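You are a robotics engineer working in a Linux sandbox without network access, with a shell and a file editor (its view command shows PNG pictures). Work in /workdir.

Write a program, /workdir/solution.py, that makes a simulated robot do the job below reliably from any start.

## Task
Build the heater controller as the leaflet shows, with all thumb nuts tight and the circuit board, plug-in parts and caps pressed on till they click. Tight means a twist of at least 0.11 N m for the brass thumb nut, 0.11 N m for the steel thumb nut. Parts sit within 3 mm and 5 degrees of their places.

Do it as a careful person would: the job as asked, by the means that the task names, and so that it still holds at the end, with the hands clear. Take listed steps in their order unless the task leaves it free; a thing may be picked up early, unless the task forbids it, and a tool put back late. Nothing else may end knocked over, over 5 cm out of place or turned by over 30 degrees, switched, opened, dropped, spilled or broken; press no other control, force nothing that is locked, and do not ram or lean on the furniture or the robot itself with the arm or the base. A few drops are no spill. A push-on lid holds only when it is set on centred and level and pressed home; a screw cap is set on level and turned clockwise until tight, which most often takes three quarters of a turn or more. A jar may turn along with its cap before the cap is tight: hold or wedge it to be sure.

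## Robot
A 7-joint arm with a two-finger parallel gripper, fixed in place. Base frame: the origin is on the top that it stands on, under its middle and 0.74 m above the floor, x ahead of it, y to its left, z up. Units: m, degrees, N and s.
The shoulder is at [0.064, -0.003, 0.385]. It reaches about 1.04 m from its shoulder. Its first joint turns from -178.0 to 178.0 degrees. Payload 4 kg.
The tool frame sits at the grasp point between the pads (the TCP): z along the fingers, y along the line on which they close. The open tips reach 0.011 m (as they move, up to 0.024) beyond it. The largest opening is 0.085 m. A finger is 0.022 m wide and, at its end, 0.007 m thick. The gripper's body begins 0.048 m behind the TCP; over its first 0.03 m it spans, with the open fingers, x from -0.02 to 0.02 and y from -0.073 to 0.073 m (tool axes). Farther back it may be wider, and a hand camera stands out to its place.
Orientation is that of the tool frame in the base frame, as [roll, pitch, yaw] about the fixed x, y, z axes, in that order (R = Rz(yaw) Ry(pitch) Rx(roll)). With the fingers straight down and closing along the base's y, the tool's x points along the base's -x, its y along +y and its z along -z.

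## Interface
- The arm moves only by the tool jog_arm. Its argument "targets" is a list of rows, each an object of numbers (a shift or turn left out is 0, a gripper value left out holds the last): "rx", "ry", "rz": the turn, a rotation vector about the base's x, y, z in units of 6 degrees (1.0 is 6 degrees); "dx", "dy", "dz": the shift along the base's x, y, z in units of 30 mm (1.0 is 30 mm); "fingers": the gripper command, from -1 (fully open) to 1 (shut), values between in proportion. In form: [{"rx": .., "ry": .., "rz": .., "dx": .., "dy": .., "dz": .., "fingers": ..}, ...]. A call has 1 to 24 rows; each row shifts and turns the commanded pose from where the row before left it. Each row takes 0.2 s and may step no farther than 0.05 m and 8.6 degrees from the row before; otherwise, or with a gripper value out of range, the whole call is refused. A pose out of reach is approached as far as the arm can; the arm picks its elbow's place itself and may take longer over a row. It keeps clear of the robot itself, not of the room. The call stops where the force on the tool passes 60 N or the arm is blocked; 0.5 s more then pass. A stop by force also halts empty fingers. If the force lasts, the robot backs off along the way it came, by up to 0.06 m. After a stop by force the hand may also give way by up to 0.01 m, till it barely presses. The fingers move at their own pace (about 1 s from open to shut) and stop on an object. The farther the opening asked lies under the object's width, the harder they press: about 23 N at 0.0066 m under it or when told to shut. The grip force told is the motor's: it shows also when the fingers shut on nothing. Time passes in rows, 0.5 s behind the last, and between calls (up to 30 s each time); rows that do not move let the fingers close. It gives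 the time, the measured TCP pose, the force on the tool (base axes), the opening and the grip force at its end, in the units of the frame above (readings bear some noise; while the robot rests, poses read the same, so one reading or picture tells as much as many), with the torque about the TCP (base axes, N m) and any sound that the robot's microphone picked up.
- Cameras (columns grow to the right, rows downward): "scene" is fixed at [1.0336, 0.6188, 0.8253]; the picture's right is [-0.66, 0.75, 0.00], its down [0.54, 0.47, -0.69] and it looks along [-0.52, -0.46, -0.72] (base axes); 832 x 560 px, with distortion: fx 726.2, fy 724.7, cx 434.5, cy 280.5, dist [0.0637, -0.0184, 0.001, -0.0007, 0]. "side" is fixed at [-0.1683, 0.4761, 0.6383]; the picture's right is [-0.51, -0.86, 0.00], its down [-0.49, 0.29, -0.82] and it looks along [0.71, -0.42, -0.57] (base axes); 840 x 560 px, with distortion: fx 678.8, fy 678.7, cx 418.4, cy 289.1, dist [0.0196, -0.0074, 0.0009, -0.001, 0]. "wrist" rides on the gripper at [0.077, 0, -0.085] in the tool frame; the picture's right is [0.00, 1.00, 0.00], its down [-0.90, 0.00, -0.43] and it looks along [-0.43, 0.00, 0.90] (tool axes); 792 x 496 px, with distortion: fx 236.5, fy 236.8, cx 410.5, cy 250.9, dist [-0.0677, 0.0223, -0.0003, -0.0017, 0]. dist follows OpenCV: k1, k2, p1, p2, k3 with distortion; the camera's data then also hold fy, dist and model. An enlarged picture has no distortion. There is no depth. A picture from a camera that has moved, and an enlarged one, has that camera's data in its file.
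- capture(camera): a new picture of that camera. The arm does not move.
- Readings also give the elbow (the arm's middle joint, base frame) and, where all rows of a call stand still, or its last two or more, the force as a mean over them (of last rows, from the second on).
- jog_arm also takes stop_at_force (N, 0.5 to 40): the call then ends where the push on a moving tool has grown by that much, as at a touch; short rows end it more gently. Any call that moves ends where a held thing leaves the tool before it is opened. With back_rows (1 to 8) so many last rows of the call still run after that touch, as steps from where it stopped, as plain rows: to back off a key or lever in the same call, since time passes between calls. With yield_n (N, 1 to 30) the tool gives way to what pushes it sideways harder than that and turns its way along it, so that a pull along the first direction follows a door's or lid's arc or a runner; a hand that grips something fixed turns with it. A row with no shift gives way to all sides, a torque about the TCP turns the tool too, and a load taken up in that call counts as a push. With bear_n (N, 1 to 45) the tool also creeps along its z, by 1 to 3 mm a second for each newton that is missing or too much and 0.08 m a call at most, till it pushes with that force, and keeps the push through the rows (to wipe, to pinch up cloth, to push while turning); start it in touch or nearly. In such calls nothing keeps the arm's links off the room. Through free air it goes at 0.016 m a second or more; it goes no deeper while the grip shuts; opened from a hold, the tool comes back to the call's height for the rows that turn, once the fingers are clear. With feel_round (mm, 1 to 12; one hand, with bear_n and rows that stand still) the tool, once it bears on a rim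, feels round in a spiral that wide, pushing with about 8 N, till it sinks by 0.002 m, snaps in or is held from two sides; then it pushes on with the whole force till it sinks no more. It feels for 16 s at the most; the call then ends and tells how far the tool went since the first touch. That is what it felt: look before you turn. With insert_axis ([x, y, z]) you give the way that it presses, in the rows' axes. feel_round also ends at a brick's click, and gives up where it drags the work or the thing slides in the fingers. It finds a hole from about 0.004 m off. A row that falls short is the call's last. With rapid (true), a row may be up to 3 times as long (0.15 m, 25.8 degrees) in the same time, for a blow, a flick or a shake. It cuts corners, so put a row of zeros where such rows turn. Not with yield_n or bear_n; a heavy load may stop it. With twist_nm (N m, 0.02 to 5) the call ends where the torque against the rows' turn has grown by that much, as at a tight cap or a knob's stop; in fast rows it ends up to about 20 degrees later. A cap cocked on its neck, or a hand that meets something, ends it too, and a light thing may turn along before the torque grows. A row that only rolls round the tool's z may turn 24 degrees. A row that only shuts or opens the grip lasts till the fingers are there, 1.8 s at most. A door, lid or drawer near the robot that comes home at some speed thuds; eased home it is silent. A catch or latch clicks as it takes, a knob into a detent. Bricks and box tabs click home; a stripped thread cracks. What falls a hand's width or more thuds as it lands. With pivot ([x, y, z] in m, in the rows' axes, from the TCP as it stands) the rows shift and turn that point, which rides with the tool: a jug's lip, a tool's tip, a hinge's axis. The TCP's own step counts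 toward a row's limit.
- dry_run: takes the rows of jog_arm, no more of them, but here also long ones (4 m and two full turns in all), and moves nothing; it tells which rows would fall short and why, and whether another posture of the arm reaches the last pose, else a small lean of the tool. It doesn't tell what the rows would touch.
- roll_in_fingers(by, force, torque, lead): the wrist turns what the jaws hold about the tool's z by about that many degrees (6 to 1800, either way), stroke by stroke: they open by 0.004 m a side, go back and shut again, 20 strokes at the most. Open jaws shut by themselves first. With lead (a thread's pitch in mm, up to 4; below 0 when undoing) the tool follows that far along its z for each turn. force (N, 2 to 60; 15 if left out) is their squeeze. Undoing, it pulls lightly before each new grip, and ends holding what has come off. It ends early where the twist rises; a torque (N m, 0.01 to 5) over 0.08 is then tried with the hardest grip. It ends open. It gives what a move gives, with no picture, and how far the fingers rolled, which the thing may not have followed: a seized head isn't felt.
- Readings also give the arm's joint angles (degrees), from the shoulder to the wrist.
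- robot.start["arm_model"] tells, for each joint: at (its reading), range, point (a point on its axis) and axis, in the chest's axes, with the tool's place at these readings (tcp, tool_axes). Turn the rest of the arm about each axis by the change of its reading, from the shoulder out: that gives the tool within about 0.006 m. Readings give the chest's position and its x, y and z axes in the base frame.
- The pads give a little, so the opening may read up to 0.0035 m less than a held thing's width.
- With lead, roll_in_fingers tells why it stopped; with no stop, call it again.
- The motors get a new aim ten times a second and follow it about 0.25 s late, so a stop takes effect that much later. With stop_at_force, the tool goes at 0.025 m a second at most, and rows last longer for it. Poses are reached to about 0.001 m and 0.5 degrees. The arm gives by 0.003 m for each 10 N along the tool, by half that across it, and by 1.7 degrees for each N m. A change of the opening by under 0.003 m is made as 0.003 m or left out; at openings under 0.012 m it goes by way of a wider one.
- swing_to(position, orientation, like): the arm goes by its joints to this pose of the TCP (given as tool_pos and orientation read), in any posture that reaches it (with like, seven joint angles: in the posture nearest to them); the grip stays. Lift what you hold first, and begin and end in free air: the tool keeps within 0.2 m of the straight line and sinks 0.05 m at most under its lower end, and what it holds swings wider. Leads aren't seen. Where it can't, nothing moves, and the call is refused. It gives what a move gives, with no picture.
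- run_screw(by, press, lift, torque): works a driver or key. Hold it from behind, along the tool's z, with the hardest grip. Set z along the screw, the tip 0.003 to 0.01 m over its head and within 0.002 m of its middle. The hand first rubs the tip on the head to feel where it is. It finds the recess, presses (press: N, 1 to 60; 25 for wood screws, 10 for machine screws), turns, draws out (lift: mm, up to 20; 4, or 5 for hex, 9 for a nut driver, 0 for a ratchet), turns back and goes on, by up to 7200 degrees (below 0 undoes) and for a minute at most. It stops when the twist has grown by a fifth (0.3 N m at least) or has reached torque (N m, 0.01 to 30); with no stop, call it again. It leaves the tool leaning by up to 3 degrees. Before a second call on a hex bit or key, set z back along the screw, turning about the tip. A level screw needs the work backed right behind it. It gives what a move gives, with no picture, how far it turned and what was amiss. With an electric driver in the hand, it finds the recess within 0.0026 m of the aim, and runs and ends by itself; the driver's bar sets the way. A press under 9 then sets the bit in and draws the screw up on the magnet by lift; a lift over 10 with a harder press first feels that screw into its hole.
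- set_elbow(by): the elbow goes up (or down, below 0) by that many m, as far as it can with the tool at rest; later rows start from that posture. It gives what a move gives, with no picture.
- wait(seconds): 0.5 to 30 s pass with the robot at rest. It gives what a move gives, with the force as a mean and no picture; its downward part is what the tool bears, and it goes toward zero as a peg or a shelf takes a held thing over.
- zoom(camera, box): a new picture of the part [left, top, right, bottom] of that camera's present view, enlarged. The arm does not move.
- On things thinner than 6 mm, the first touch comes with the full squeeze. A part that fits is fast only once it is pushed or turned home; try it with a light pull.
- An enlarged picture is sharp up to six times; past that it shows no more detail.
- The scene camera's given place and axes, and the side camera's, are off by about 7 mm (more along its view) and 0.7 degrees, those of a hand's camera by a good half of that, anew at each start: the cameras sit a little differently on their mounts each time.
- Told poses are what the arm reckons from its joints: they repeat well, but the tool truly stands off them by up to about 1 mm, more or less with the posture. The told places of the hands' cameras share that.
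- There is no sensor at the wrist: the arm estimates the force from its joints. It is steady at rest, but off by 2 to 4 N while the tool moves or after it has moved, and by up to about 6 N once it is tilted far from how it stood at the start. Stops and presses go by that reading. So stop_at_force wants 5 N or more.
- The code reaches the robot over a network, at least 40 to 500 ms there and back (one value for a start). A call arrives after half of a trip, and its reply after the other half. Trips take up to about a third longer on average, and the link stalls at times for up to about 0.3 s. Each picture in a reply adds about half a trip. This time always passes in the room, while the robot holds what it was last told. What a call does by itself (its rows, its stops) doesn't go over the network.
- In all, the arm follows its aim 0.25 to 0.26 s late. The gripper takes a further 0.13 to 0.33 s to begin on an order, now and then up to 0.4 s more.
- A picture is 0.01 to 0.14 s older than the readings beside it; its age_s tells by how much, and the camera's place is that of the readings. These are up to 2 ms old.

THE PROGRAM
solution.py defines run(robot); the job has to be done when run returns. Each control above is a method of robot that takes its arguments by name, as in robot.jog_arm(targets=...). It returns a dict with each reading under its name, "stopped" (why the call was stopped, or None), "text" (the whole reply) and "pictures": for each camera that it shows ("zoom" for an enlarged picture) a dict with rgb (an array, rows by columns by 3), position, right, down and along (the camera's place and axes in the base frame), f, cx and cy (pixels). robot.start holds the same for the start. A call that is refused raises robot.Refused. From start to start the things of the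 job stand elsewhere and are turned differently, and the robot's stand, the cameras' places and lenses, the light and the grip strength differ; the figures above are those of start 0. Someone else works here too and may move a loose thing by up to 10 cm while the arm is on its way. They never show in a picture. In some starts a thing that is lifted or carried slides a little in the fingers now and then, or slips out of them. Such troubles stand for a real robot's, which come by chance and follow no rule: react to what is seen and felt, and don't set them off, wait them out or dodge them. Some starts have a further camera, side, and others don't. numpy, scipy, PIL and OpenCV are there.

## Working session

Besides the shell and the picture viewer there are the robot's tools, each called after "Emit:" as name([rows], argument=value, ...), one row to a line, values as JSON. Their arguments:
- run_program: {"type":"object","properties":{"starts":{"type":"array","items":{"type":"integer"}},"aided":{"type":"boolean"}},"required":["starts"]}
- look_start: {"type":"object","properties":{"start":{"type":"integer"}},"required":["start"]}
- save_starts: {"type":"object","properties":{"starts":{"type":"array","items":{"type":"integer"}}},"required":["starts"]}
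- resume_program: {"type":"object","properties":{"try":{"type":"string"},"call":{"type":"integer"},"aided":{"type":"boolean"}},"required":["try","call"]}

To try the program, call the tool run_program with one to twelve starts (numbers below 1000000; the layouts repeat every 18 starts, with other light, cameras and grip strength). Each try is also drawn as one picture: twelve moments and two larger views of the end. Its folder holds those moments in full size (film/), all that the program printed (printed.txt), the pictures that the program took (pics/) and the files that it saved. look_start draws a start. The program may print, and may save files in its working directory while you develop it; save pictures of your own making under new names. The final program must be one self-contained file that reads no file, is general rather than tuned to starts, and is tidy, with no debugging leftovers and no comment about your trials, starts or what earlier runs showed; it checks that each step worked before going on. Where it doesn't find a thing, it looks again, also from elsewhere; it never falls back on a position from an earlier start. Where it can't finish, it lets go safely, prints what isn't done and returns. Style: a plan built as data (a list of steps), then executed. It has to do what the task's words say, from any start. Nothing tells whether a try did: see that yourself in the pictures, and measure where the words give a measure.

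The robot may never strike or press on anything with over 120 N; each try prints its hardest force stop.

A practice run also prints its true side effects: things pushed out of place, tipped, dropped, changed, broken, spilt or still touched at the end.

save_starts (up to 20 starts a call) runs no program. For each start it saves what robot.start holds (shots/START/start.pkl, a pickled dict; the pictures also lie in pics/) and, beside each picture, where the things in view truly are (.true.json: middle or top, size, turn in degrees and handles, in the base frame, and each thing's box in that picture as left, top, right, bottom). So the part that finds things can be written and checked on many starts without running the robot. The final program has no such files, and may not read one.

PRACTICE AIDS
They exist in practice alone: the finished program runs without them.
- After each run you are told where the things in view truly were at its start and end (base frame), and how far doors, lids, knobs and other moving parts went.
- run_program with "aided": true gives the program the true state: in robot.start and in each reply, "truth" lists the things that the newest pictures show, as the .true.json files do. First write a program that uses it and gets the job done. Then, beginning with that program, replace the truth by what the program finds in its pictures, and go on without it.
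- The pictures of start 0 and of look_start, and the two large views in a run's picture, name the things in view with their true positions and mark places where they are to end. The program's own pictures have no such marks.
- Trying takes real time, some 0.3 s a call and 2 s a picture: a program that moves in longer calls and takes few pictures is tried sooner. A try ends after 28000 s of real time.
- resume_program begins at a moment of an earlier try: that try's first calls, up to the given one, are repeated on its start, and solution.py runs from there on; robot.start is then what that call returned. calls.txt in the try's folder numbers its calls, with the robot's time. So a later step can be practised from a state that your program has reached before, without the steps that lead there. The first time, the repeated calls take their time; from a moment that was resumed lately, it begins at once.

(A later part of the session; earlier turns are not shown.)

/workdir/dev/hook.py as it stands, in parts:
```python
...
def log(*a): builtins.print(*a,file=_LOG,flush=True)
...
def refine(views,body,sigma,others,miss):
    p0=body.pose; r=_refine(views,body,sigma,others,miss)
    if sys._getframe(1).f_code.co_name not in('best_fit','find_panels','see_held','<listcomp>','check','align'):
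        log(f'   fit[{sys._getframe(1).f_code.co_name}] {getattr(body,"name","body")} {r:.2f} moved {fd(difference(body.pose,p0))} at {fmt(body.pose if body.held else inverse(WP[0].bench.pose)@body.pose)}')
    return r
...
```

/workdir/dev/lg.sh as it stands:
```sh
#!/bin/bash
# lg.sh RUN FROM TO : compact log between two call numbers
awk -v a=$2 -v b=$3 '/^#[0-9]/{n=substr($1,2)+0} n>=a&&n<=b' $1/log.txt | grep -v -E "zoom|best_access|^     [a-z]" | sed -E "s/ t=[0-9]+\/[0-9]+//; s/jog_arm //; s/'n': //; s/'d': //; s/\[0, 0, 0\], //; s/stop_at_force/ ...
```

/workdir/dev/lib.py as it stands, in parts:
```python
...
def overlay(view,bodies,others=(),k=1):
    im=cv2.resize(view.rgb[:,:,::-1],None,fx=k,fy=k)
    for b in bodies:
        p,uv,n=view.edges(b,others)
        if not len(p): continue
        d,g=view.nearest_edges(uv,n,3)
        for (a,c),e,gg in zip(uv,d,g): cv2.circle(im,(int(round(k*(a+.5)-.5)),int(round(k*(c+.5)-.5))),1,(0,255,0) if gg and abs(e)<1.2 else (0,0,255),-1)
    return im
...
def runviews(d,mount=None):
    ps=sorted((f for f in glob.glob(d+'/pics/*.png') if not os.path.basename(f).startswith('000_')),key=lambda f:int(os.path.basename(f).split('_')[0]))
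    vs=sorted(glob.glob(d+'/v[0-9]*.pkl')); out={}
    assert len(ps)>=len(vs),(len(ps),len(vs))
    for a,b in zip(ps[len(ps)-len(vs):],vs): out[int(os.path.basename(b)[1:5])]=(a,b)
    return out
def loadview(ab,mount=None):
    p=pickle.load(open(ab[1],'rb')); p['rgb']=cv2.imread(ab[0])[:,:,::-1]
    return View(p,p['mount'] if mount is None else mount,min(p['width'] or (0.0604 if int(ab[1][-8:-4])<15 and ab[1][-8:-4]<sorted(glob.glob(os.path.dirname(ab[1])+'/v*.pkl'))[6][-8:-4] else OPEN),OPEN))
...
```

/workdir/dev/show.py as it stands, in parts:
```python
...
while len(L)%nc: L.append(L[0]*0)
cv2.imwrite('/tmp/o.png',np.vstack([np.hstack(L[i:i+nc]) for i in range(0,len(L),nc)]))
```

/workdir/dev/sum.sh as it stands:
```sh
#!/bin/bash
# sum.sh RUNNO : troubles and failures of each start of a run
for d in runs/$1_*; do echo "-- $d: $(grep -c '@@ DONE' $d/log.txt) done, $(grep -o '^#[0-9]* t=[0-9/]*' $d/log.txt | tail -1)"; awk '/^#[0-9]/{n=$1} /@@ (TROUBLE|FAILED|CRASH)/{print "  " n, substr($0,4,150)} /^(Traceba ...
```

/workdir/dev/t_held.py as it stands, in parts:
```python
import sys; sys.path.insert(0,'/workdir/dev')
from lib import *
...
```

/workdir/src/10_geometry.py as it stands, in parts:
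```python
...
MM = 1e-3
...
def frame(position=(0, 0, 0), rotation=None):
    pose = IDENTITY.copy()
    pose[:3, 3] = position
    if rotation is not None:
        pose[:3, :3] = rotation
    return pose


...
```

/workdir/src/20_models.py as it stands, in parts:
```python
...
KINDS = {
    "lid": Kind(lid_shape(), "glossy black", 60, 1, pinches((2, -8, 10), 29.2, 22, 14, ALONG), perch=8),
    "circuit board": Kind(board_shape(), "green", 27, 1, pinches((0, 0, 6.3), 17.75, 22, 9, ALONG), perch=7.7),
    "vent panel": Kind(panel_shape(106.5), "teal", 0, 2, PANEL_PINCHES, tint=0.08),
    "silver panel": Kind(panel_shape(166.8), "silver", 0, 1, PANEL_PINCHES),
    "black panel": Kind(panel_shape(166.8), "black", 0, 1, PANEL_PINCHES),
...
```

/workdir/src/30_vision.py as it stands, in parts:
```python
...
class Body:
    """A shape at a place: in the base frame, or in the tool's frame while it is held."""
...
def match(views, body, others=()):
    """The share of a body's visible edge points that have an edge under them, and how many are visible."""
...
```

```bash
cd /workdir; dev/sum.sh 012; dev/lg.sh runs/012_start0 30 150 130 | grep -E "inspect|check|heard|see_held|saf: (22|38|7)|TROUBLE" | grep -v "fit\[" | head -40; cat > dev/ov.py <<'E'
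import sys; sys.path.insert(0,'/workdir/dev')
from lib import *
# ov.py RUN ncols scale calls... : pictures with the last logged pose of the part drawn in
import re,warnings; warnings.simplefilter('ignore')
d='runs/'+sys.argv[1]; R=runviews(d); nc=int(sys.argv[2]); sc=float(sys.argv[3]); out=[]
st=pickle.load(open(sorted(glob.glob(d+'/s[0-9]*.pkl'))[0],'rb')); bench=st.get('bench',st['chassis'])
L=open(d+'/log.txt').read().split('\n')
for k in map(int,sys.argv[4:]):
    k=min(R,key=lambda j:abs(j-k)); v=loadview(R[k]); i=next(i for i,l in enumerate(L) if l.startswith(f'#{k} '))
    l=next(l for l in L[i:] if re.match(r'== (inspect|see_held|check) ',l) and '[' in l); m=re.match(r'== (\w+) (.*?) \d+s .*?\[(.*?)\]',l)
    at=[float(x) for x in m.group(3).replace('|',' ').split()]; p=frame(np.array(at[:3])*MM,Rotation.from_euler('xyz',at[3:],degrees=True).as_matrix())
    held=m.group(1)=='see_held'; im=overlay(v,[Body(KINDS[m.group(2)].shape,p if held else bench@p,held)],k=1)
    im=cv2.resize(im,None,fx=sc,fy=sc,interpolation=cv2.INTER_AREA); cv2.putText(im,f'{k} {m.group(1)}',(3,14),0,0.5,(0,0,255),1); out.append(im)
while len(out)%nc: out.append(out[0]*0)
cv2.imwrite('/tmp/o.png',np.vstack([np.hstack(out[i:i+nc]) for i in range(0,len(out),nc)]))
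E
python3 dev/ov.py 012_start1 3 0.66 32 34 44 65 67 75
```

```text
-- runs/012_start0: 1 done, #150 t=304/161
  #65 TROUBLE green cap the green cap does not sit right
  #115 TROUBLE green cap the green cap was not found
  #116 FAILED green cap None 69s
-- runs/012_start1: 2 done, #99 t=240/141
== inspect green cap 10s True [156.26 188.13 -7.70 | -3.98 -3.48 -84.57] lean 5
== see_held green cap 1s 0.74 [0.47 0.24 29.96 | -178.97 -0.70 119.93]
== see_held green cap 1s 0.74 [-4.50 0.11 30.18 | 162.05 10.10 118.35]
== see_held green cap 1s 0.69 [-4.37 0.05 30.16 | 162.33 9.91 118.45]
#53 {saf: 7, 4, [0.0, 0.0, -13.95]} -> [-18.9 33.8 92.9] F=[2.1, -0.8, 2.6] w=18.2 stopped in row 3: TOUCH
#54 {saf: 22, 11, [0.0, 0.0, -20.95]} -> [-11.5 33.5 80.9] F=[6.8, -1.0, 14.3] w=17.5
== see_held green cap 1s 0.84 [-4.53 0.00 37.69 | 171.94 4.65 119.66]
#61 {saf: 38, 14, [0.0, 0.0, -40.0]} -> [-14.5 33.7 87.5] F=[-5.2, -1.3, 30.1] w=0.0
== check green cap 3s False 0.20 [-13.56 35.87 57.95 | -0.06 -0.13 -119.94]
@@ TROUBLE green cap the green cap does not sit right
== inspect green cap 6s False [-57.16 32.84 19.50 | 178.79 1.02 -70.08] lean 178
@@ TROUBLE green cap the green cap was not found
== inspect orange cap 4s True [-303.46 191.84 -8.08 | -0.02 3.29 17.06] lean 3
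== see_held orange cap 1s 0.80 [0.24 -0.06 29.27 | 179.91 0.98 0.00]
== see_held orange cap 1s 0.82 [0.31 -0.10 29.24 | 179.89 1.14 0.00]
== see_held orange cap 1s 0.76 [0.39 0.01 29.23 | -179.93 1.31 0.00]
#142 {saf: 7, 4, [0.0, 0.0, -14.06]} -> [-57.8 33.8 83.3] F=[1.9, 2.1, 5.4] w=27.1
#143 {saf: 22, 6, [0.0, 0.0, -11.76]} -> [-57.3 34.3 77.4] F=[-0.8, 2.3, 17.8] w=27.1  {heard: snap}
== check orange cap 3s True 0.68 [-56.20 33.91 52.94 | -0.34 3.02 30.82]
```

View /tmp/o.png

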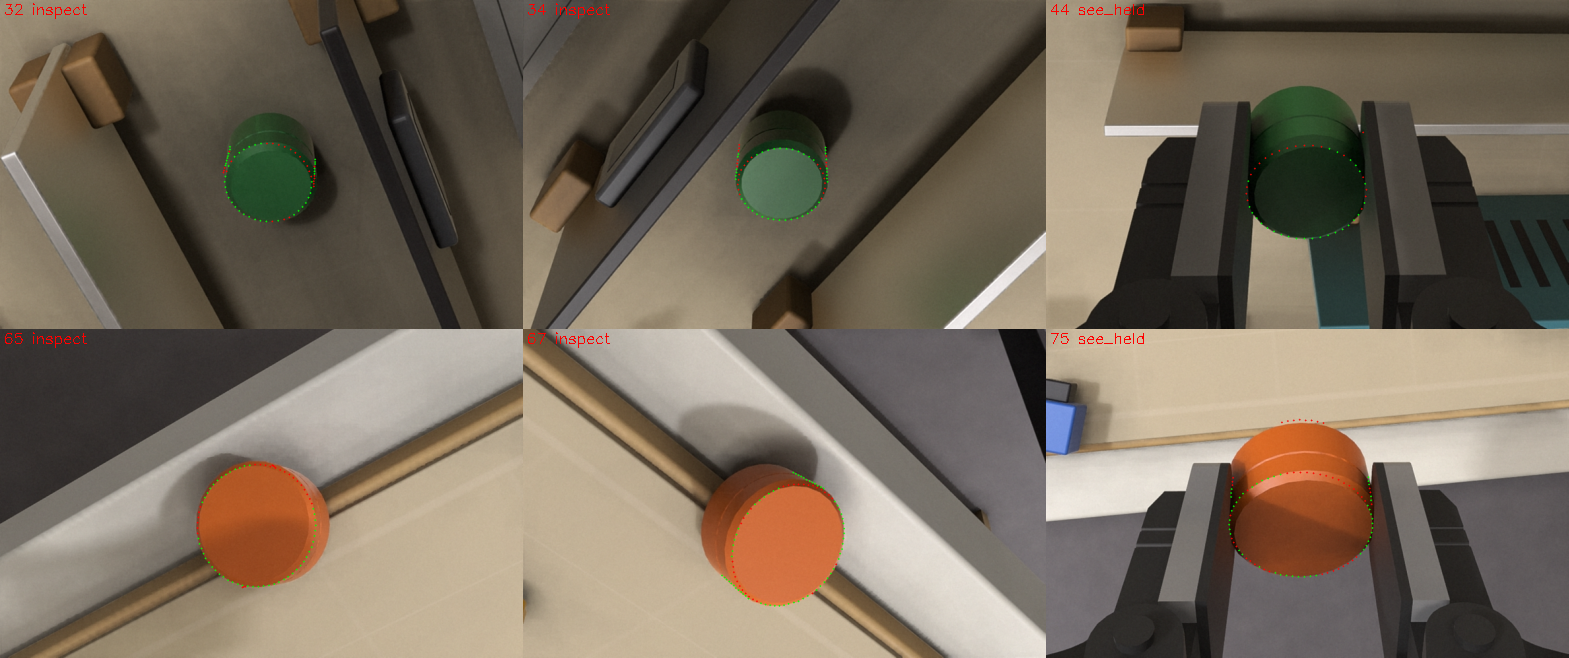

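```bash
cd /workdir; wc -l src/*; cat src/20_models.py
```

```text
  205 src/10_geometry.py
  242 src/20_models.py
  269 src/30_vision.py
  159 src/35_finder.py
  198 src/40_arm.py
  292 src/50_bench.py
  176 src/60_grasps.py
  264 src/70_skills.py
   59 src/80_plan.py
 1864 total


# ----------------------------------------------------------------------------------------- the kit
# A part's frame has its origin under its middle and z up, as the part sits in the finished controller.
# The chassis' frame lies on its plate: x towards the relay's end, y towards the front.

POST_TOP, STUD_TOP, LID_STUD_TOP, SHAFT_TOP, STANDOFF_TOP, PEG_TOP = 50.4, 41.4, 61.3, 63.7, 8.3, 16.3
STUDS = [(50, 24), (50, -24)]
LID_STUDS = [(89, 59), (-89, -59)]
SHAFTS = {"orange": (-56, 34), "green": (-12, 34)}
BOARD_MIDDLE = (-30, -20)
BOARD_HOLES = [(-37, -22), (-37, 22), (37, 22)]
SOCKETS = {"red": 31.5, "blue": 10.5, "yellow": -10.5, "purple": -31.5}
MAT_TOP, MAT_THICKNESS = -6.3, 11.4
MAT_LOW, MAT_HIGH = (-359, -312), (360, 200)
TABLE_HIGH = (428, 225)


def chassis_shape():
    shape = Shape(3.0).patch(0, 0, 0, 189, 128.6).solid(0, 0, MAT_TOP, 0, 190, 130)
    profile = [(0, 0), (15.83, 0), (15.83, 2.97), (10.9, 2.97), (10.9, 6.81), (15.83, 6.81), (15.83, 15.83),
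               (6.81, 15.83), (6.81, 10.9), (2.97, 10.9), (2.97, 15.83), (0, 15.83)]
    for i, j in itertools.product((-1, 1), (-1, 1)):
        top = [np.array([i * (94.93 - u), j * (64.93 - v), POST_TOP]) for u, v in profile]
        walls = [unit(np.cross(b - a, UP)) * i * j for a, b in zip(top, top[1:] + top[:1])]
        for k, corner in enumerate(top):
            shape.line(corner, top[(k + 1) % len(top)], UP, walls[k])
            if k not in (3, 4, 8, 9):
                shape.line(corner - POST_TOP * UP, corner, walls[k], walls[k - 1])
        shape.solid(i * 87, j * 57, 0, POST_TOP, 15.9, 15.9)
        shape.cylinder(BOARD_MIDDLE[0] + 37 * i, BOARD_MIDDLE[1] + 22 * j, 0, STANDOFF_TOP, 9)
    for x, y in BOARD_HOLES:
        shape.solid(BOARD_MIDDLE[0] + x, BOARD_MIDDLE[1] + y, STANDOFF_TOP, PEG_TOP, 4, 4, cylinder=True)
    for x, y in LID_STUDS:
        shape.cylinder(x, y, POST_TOP, LID_STUD_TOP, 4.46, chamfer=0.86)
    for x, y in STUDS:
        shape.cylinder(x, y, 0, STUD_TOP, 4.46, chamfer=0.86)
    for x, y in SHAFTS.values():
        shape.box(x, y, 0, 26.7, 17.87, 17.87, rounding=1.05, foot=False)
        shape.cylinder(x, y, 26.7, SHAFT_TOP, 5.94, chamfer=1.0)
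    return shape


def heat_sink_shape():
    shape = Shape(2.0).box(0, 0, 0, 12, 47.7, 79.7, foot=False)
    for k in (-1, 1):
        shape.ring(0, 24 * k, 12, 6.3).line((-20, 39.85 * k, 8), (20, 39.85 * k, 8), (0, k, 0))
        shape.line((23.85 * k, -39.85, 0), (23.85 * k, 39.85, 0), (k, 0, 0))
    return shape


def relay_shape():
    shape = Shape(2.0).box(0, 0, 0, 20.2, 42.8, 59.8).patch(0, 0, 20.2, 35.9, 25.9)
    for k in (-1, 1):
        shape.ring(0, 24 * k, 20.2, 6.0).ring(15 * k, 22, 20.4, 6.9).ring(15 * k, -22, 20.4, 6.9)
    return shape


def board_shape():
    shape = Shape(2.0).box(0, 0, 0, 1.6, 83.9, 55.8, foot=False)
    for x, y in BOARD_HOLES:
        shape.ring(x, y, 1.6, 5.0)
    for x in SOCKETS.values():
        shape.box(x, 0, 1.6, 10.95, 15.75, 17.75, foot=False).patch(x, 0, 10.95, 8.6, 10.6)
    return shape


def plug_shape():
    return Shape(1.2).box(0, 0, 7, 23.9, 13.9, 17.9, rounding=0.8).box(0, 0, 0, 9, 7.9, 9.9, rounding=0.8)


def nut_shape():
    shape = Shape(1.2).cylinder(0, 0, 2.6, 12, 18.0, foot=True).ring(0, 0, 12, 5.6).ring(0, 0, 0, 5.6, facing=-1)
    return shape.cylinder(0, 0, 0, 3.6, 10.0, foot=True)


def cap_shape(diameter, height):
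    return Shape(1.2).cylinder(0, 0, 0, height, diameter, chamfer=0.5, foot=True).ring(0, 0, 0, 6.8, facing=-1)


def panel_shape(length):
    """A held panel shows edge-on, so its four corners are drawn densely."""
    shape = Shape(3.0).box(0, 0, 0, 49.5, length, 2.85)
    shape.pitch = 0.3
    for i, k in itertools.product((-1, 1), (-1, 1)):
        x, z = i * length / 2, 24.75 * (1 + k)
        shape.line((x, -1, z), (x, 1, z), (i, 0, 0), (0, 0, k))
    return shape


def lid_shape():
    shape = Shape(3.0).box(0, 0, 0, 2.5, 194.1, 133.9, foot=False)
    for x, y in LID_STUDS:
        shape.ring(x, y, 2.5, 6.35)
    for x, y in SHAFTS.values():
        shape.ring(x, y, 2.5, 8.3)
    return shape.box(7, -8, 2.5, 17.2, 54, 29.2, rounding=1.9, foot=False).patch(7, -8, 17.2, 46, 21.9)


def bench_shape():
    """The mat and the table, in the chassis' frame."""
    low, high, table = np.array(MAT_LOW), np.array(MAT_HIGH), MAT_TOP - MAT_THICKNESS
    shape = Shape(3.0).solid(*(low + high) / 2, table, MAT_TOP, *(high - low))
    return shape.solid(*(np.array(TABLE_HIGH) - 750), table - 30, table, 1500, 1500)


def leaflet_shape():
    return Shape(3.0).solid(0, -4, -5, 308, 430, 12)


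def holders_shape():
    shape = Shape(3.0)
    for k in range(4):
        shape.solid(11.5 + 46.7 * k, 145, MAT_TOP, MAT_TOP + 9, 17, 20)
    return shape


def feet_shape(panel):
    """The wooden feet in which a panel stands."""
    shape = Shape(2.0)
    for i, j in itertools.product((-1, 1), (-1, 1)):
        shape.box(i * (panel.solids[0, 3] / MM - 7.7), j * 5.6, 0, 14, 14, 7, rounding=0.8, foot=False)
    return shape


@dataclass(eq=False)
class Pinch:
    """Two opposite faces to hold a part by. Its frame lies midway between them, with y across."""
    pose: np.ndarray
    width: float
    patch: np.ndarray               # points where the pads may bear


def pinches(centre, width, length, height, yaws, roll=0):
    """Pinches across the faces of this size round the centre, all in mm."""
    x, z = (np.linspace(-size / 2, size / 2, int(size / 1.3) + 1) for size in (length, height))
    patch = lattice(x, [0], z) * MM
    return [Pinch(shift(*np.array(centre) * MM) @ turn("z", yaw) @ turn("x", roll), width * MM, patch) for yaw in yaws]


def round_pinches(diameter, low, high):
    return (pinches((0, 0, (low + high) / 2), diameter, 6, high - low, range(0, 360, 15))
            + pinches((0, 0, high / 2), high, 8, 8, [0], 90) + pinches((0, 0, high / 2), high, 8, 8, [0], -90))


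@dataclass(eq=False)
class Kind:
    """What a sort of part looks like, how it may lie and how it can be held."""
    shape: Shape
    colour: str
    patch: float                    # radius of the coloured patch that it shows from above, mm
    symmetry: int                   # how many like places it has in a turn about its z; 0 for a round part
    pinches: list
    rests: tuple = (("x", 0),)      # the turns that bring it from upright to each way that it may lie
    perch: float = 0.0              # how high its holder keeps it over the mat, mm
    tint: float = 0.3               # the least share of it that has its colour


MAT_COLOUR = np.array([0.75, 0.69, 0.57])
COLOURS = {    # least and greatest hue, saturation and value, in the light in which the mat has MAT_COLOUR
    "red": (-14, 11, 0.4, 1, 0.25, 3), "orange": (12, 29, 0.5, 1, 0.35, 3), "brass": (33, 66, 0.45, 1, 0.25, 3),
    "yellow": (38, 62, 0.45, 1, 0.4, 3), "gold": (35, 75, 0.05, 1, 0.7, 3), "green": (100, 152, 0.17, 1, 0.15, 3),
    "teal": (100, 230, 0.06, 1, 0.1, 3), "blue": (205, 240, 0.25, 1, 0.2, 3), "purple": (252, 295, 0.22, 1, 0.2, 3),
    "steel": (-30, 330, 0, 0.17, 0.15, 3), "silver": (-30, 330, 0, 0.35, 0.38, 3),
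    "black": (-30, 330, 0, 0.5, 0, 0.35), "glossy black": (-30, 330, 0, 0.17, 0, 0.6),
}
ALONG, ACROSS = (0, 180), (90, 270)
ANY_SIDE = (("x", 0), ("y", 90), ("x", 90), ("x", 180))
PANEL_PINCHES = pinches((0, 0, 39.5), 2.85, 22, 20, ALONG)
PLUG_PINCHES = (pinches((0, 0, 15.5), 17.9, 12, 15, ALONG) + pinches((0, 0, 15.5), 13.9, 16, 15, ACROSS)
                + pinches((0, 0, 12), 23.9, 7, 9, [0], 90) + pinches((0, 0, 12), 23.9, 7, 9, [0], -90))
KINDS = {
    "lid": Kind(lid_shape(), "glossy black", 60, 1, pinches((2, -8, 10), 29.2, 22, 14, ALONG), perch=8),
    "circuit board": Kind(board_shape(), "green", 27, 1, pinches((0, 0, 6.3), 17.75, 22, 9, ALONG), perch=7.7),
    "vent panel": Kind(panel_shape(106.5), "teal", 0, 2, PANEL_PINCHES, tint=0.08),
    "silver panel": Kind(panel_shape(166.8), "silver", 0, 1, PANEL_PINCHES),
    "black panel": Kind(panel_shape(166.8), "black", 0, 1, PANEL_PINCHES),
    "heat sink": Kind(heat_sink_shape(), "gold", 23, 2,
                      pinches((0, 0, 6), 47.7, 56, 12, ACROSS) + pinches((0, 0, 6), 79.7, 30, 12, ALONG)),
    "relay": Kind(relay_shape(), "blue", 13, 2,
                  pinches((0, 0, 12), 42.8, 30, 16, ACROSS) + pinches((0, 0, 12), 59.8, 30, 16, ALONG), tint=0.1),
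    "orange cap": Kind(cap_shape(28, 16), "orange", 11, 0, round_pinches(28, 0, 16), ANY_SIDE),
    "green cap": Kind(cap_shape(18, 16), "green", 8, 0, round_pinches(18, 0, 16), ANY_SIDE),
    **{f"{colour} plug": Kind(plug_shape(), colour, 8, 2, PLUG_PINCHES, ANY_SIDE) for colour in SOCKETS},
    "brass nut": Kind(nut_shape(), "brass", 8, 0, round_pinches(18, 2.6, 12), ANY_SIDE),
    "steel nut": Kind(nut_shape(), "steel", 8, 0, round_pinches(18, 2.6, 12), ANY_SIDE),
}
LEAFLET_PLACE = shift(2 * MM, -122 * MM, -5 * MM) @ turn("x", 27.5)


# ---------------------------------------------------------------------------------------- the hand

OPEN = 0.085
MOUNT = shift(0.0768, 0, -0.0847) @ turn("y", -25.5) @ turn("z", 90)


def tip_reach(opening):
    """How far the finger tips lie beyond the TCP; they swing forward on their links as they close."""
    return np.sqrt(0.0575 ** 2 - (opening / 2 - 0.0057) ** 2) - 0.0335


def hand_shape(opening):
    """What the hand camera sees of the hand."""
    shape, tip, gap = Shape(2.0), tip_reach(opening) / MM, opening / 2 / MM
    for k in (-1, 1):
        shape.pitch = 2.0
        for x, y in ((11, 6.66), (11, 1.57), (-10.7, 0)):
            shape.line((x, k * (gap + y), tip - 36), (x, k * (gap + y), tip - 8), (1, 0, 0))
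        shape.pitch = 0.4
        shape.line((-4, k * gap, tip), (4, k * gap, tip), (1, 0, 0))
        shape.line((11, k * (gap + 1.9), tip - 37.15), (11, k * (gap + 6.3), tip - 37.15), (1, 0, 0))
        shape.solid(0, k * (gap + 3.33), tip - 37.2, tip, 21.7, 6.66)
        shape.solid(0, k * (gap + 11), tip - 50, tip - 6, 15, 10)
        for part in (0, 0.33, 0.66, 1):
            y, z = (1 - part) * (gap + 9) + part * 13, (1 - part) * (tip - 46) - part * 72
            shape.solid(0, k * y, z - 9, z + 9, 37, 16)
            shape.solid(0, k * (gap + 25 + part * (60 - gap - 25)), z - 12, z + 6, 28, 20)
    return shape.solid(0, 0, -150, -55, 40, 70).solid(0, 0, -150, -70, 75, 85)


@cache
def hand_balls(opening):
    """The hand as balls (x, y, z, radius) in the tool's frame, for clearance."""
    tip, gap = tip_reach(opening) / MM, opening / 2 / MM
    finger = [lattice((-10, -5, 0, 5, 10), (gap + 1, gap + 6), tip - np.array([1, 6, 13, 21, 29, 36]), [1]),
              lattice((-4, 4), [gap + 10], tip - np.array([10, 18, 26, 34]), [5])]
    for part in (0, 0.33, 0.66, 1):
        y, z = (1 - part) * (gap + 9) + part * 13, (1 - part) * (tip - 45) - part * 75
        finger.append(lattice((-11, 0, 11), [y], [z], [9]))
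        y, z = (1 - part) * (gap + 25) + part * (53 + 0.3 * gap), (1 - part) * (tip - 51) + part * (tip - 92)
        finger.append(lattice((-7, 7), [y], [z], [8]))
    finger = np.vstack(finger)
    body = [lattice([0], (-20, 0, 20), [-75], [22]), lattice([0], [0], (-105, -135, -170, -215, -260), [46]),
            lattice([-50], (-14, 14), (-88, -110), [16]), lattice([84], [0], [-97], [21]),
            lattice([58], [0], [-115], [16]), lattice([68], (-34, 0, 34), [-155], [20])]
    return np.vstack([finger, finger * (1, -1, 1, 1)] + body) * MM


def stand_shape():
    """The robot's own stand, mast and column, in the base frame."""
    shape = Shape(3.0).solid(20, 46, 66, 106, 206, 352).solid(0, 0, 0, 66, 196, 196, cylinder=True)
    return shape.solid(-44, 174, 100, 1200, 80, 80, cylinder=True).solid(60, 0, 100, 330, 110, 110, cylinder=True)
```

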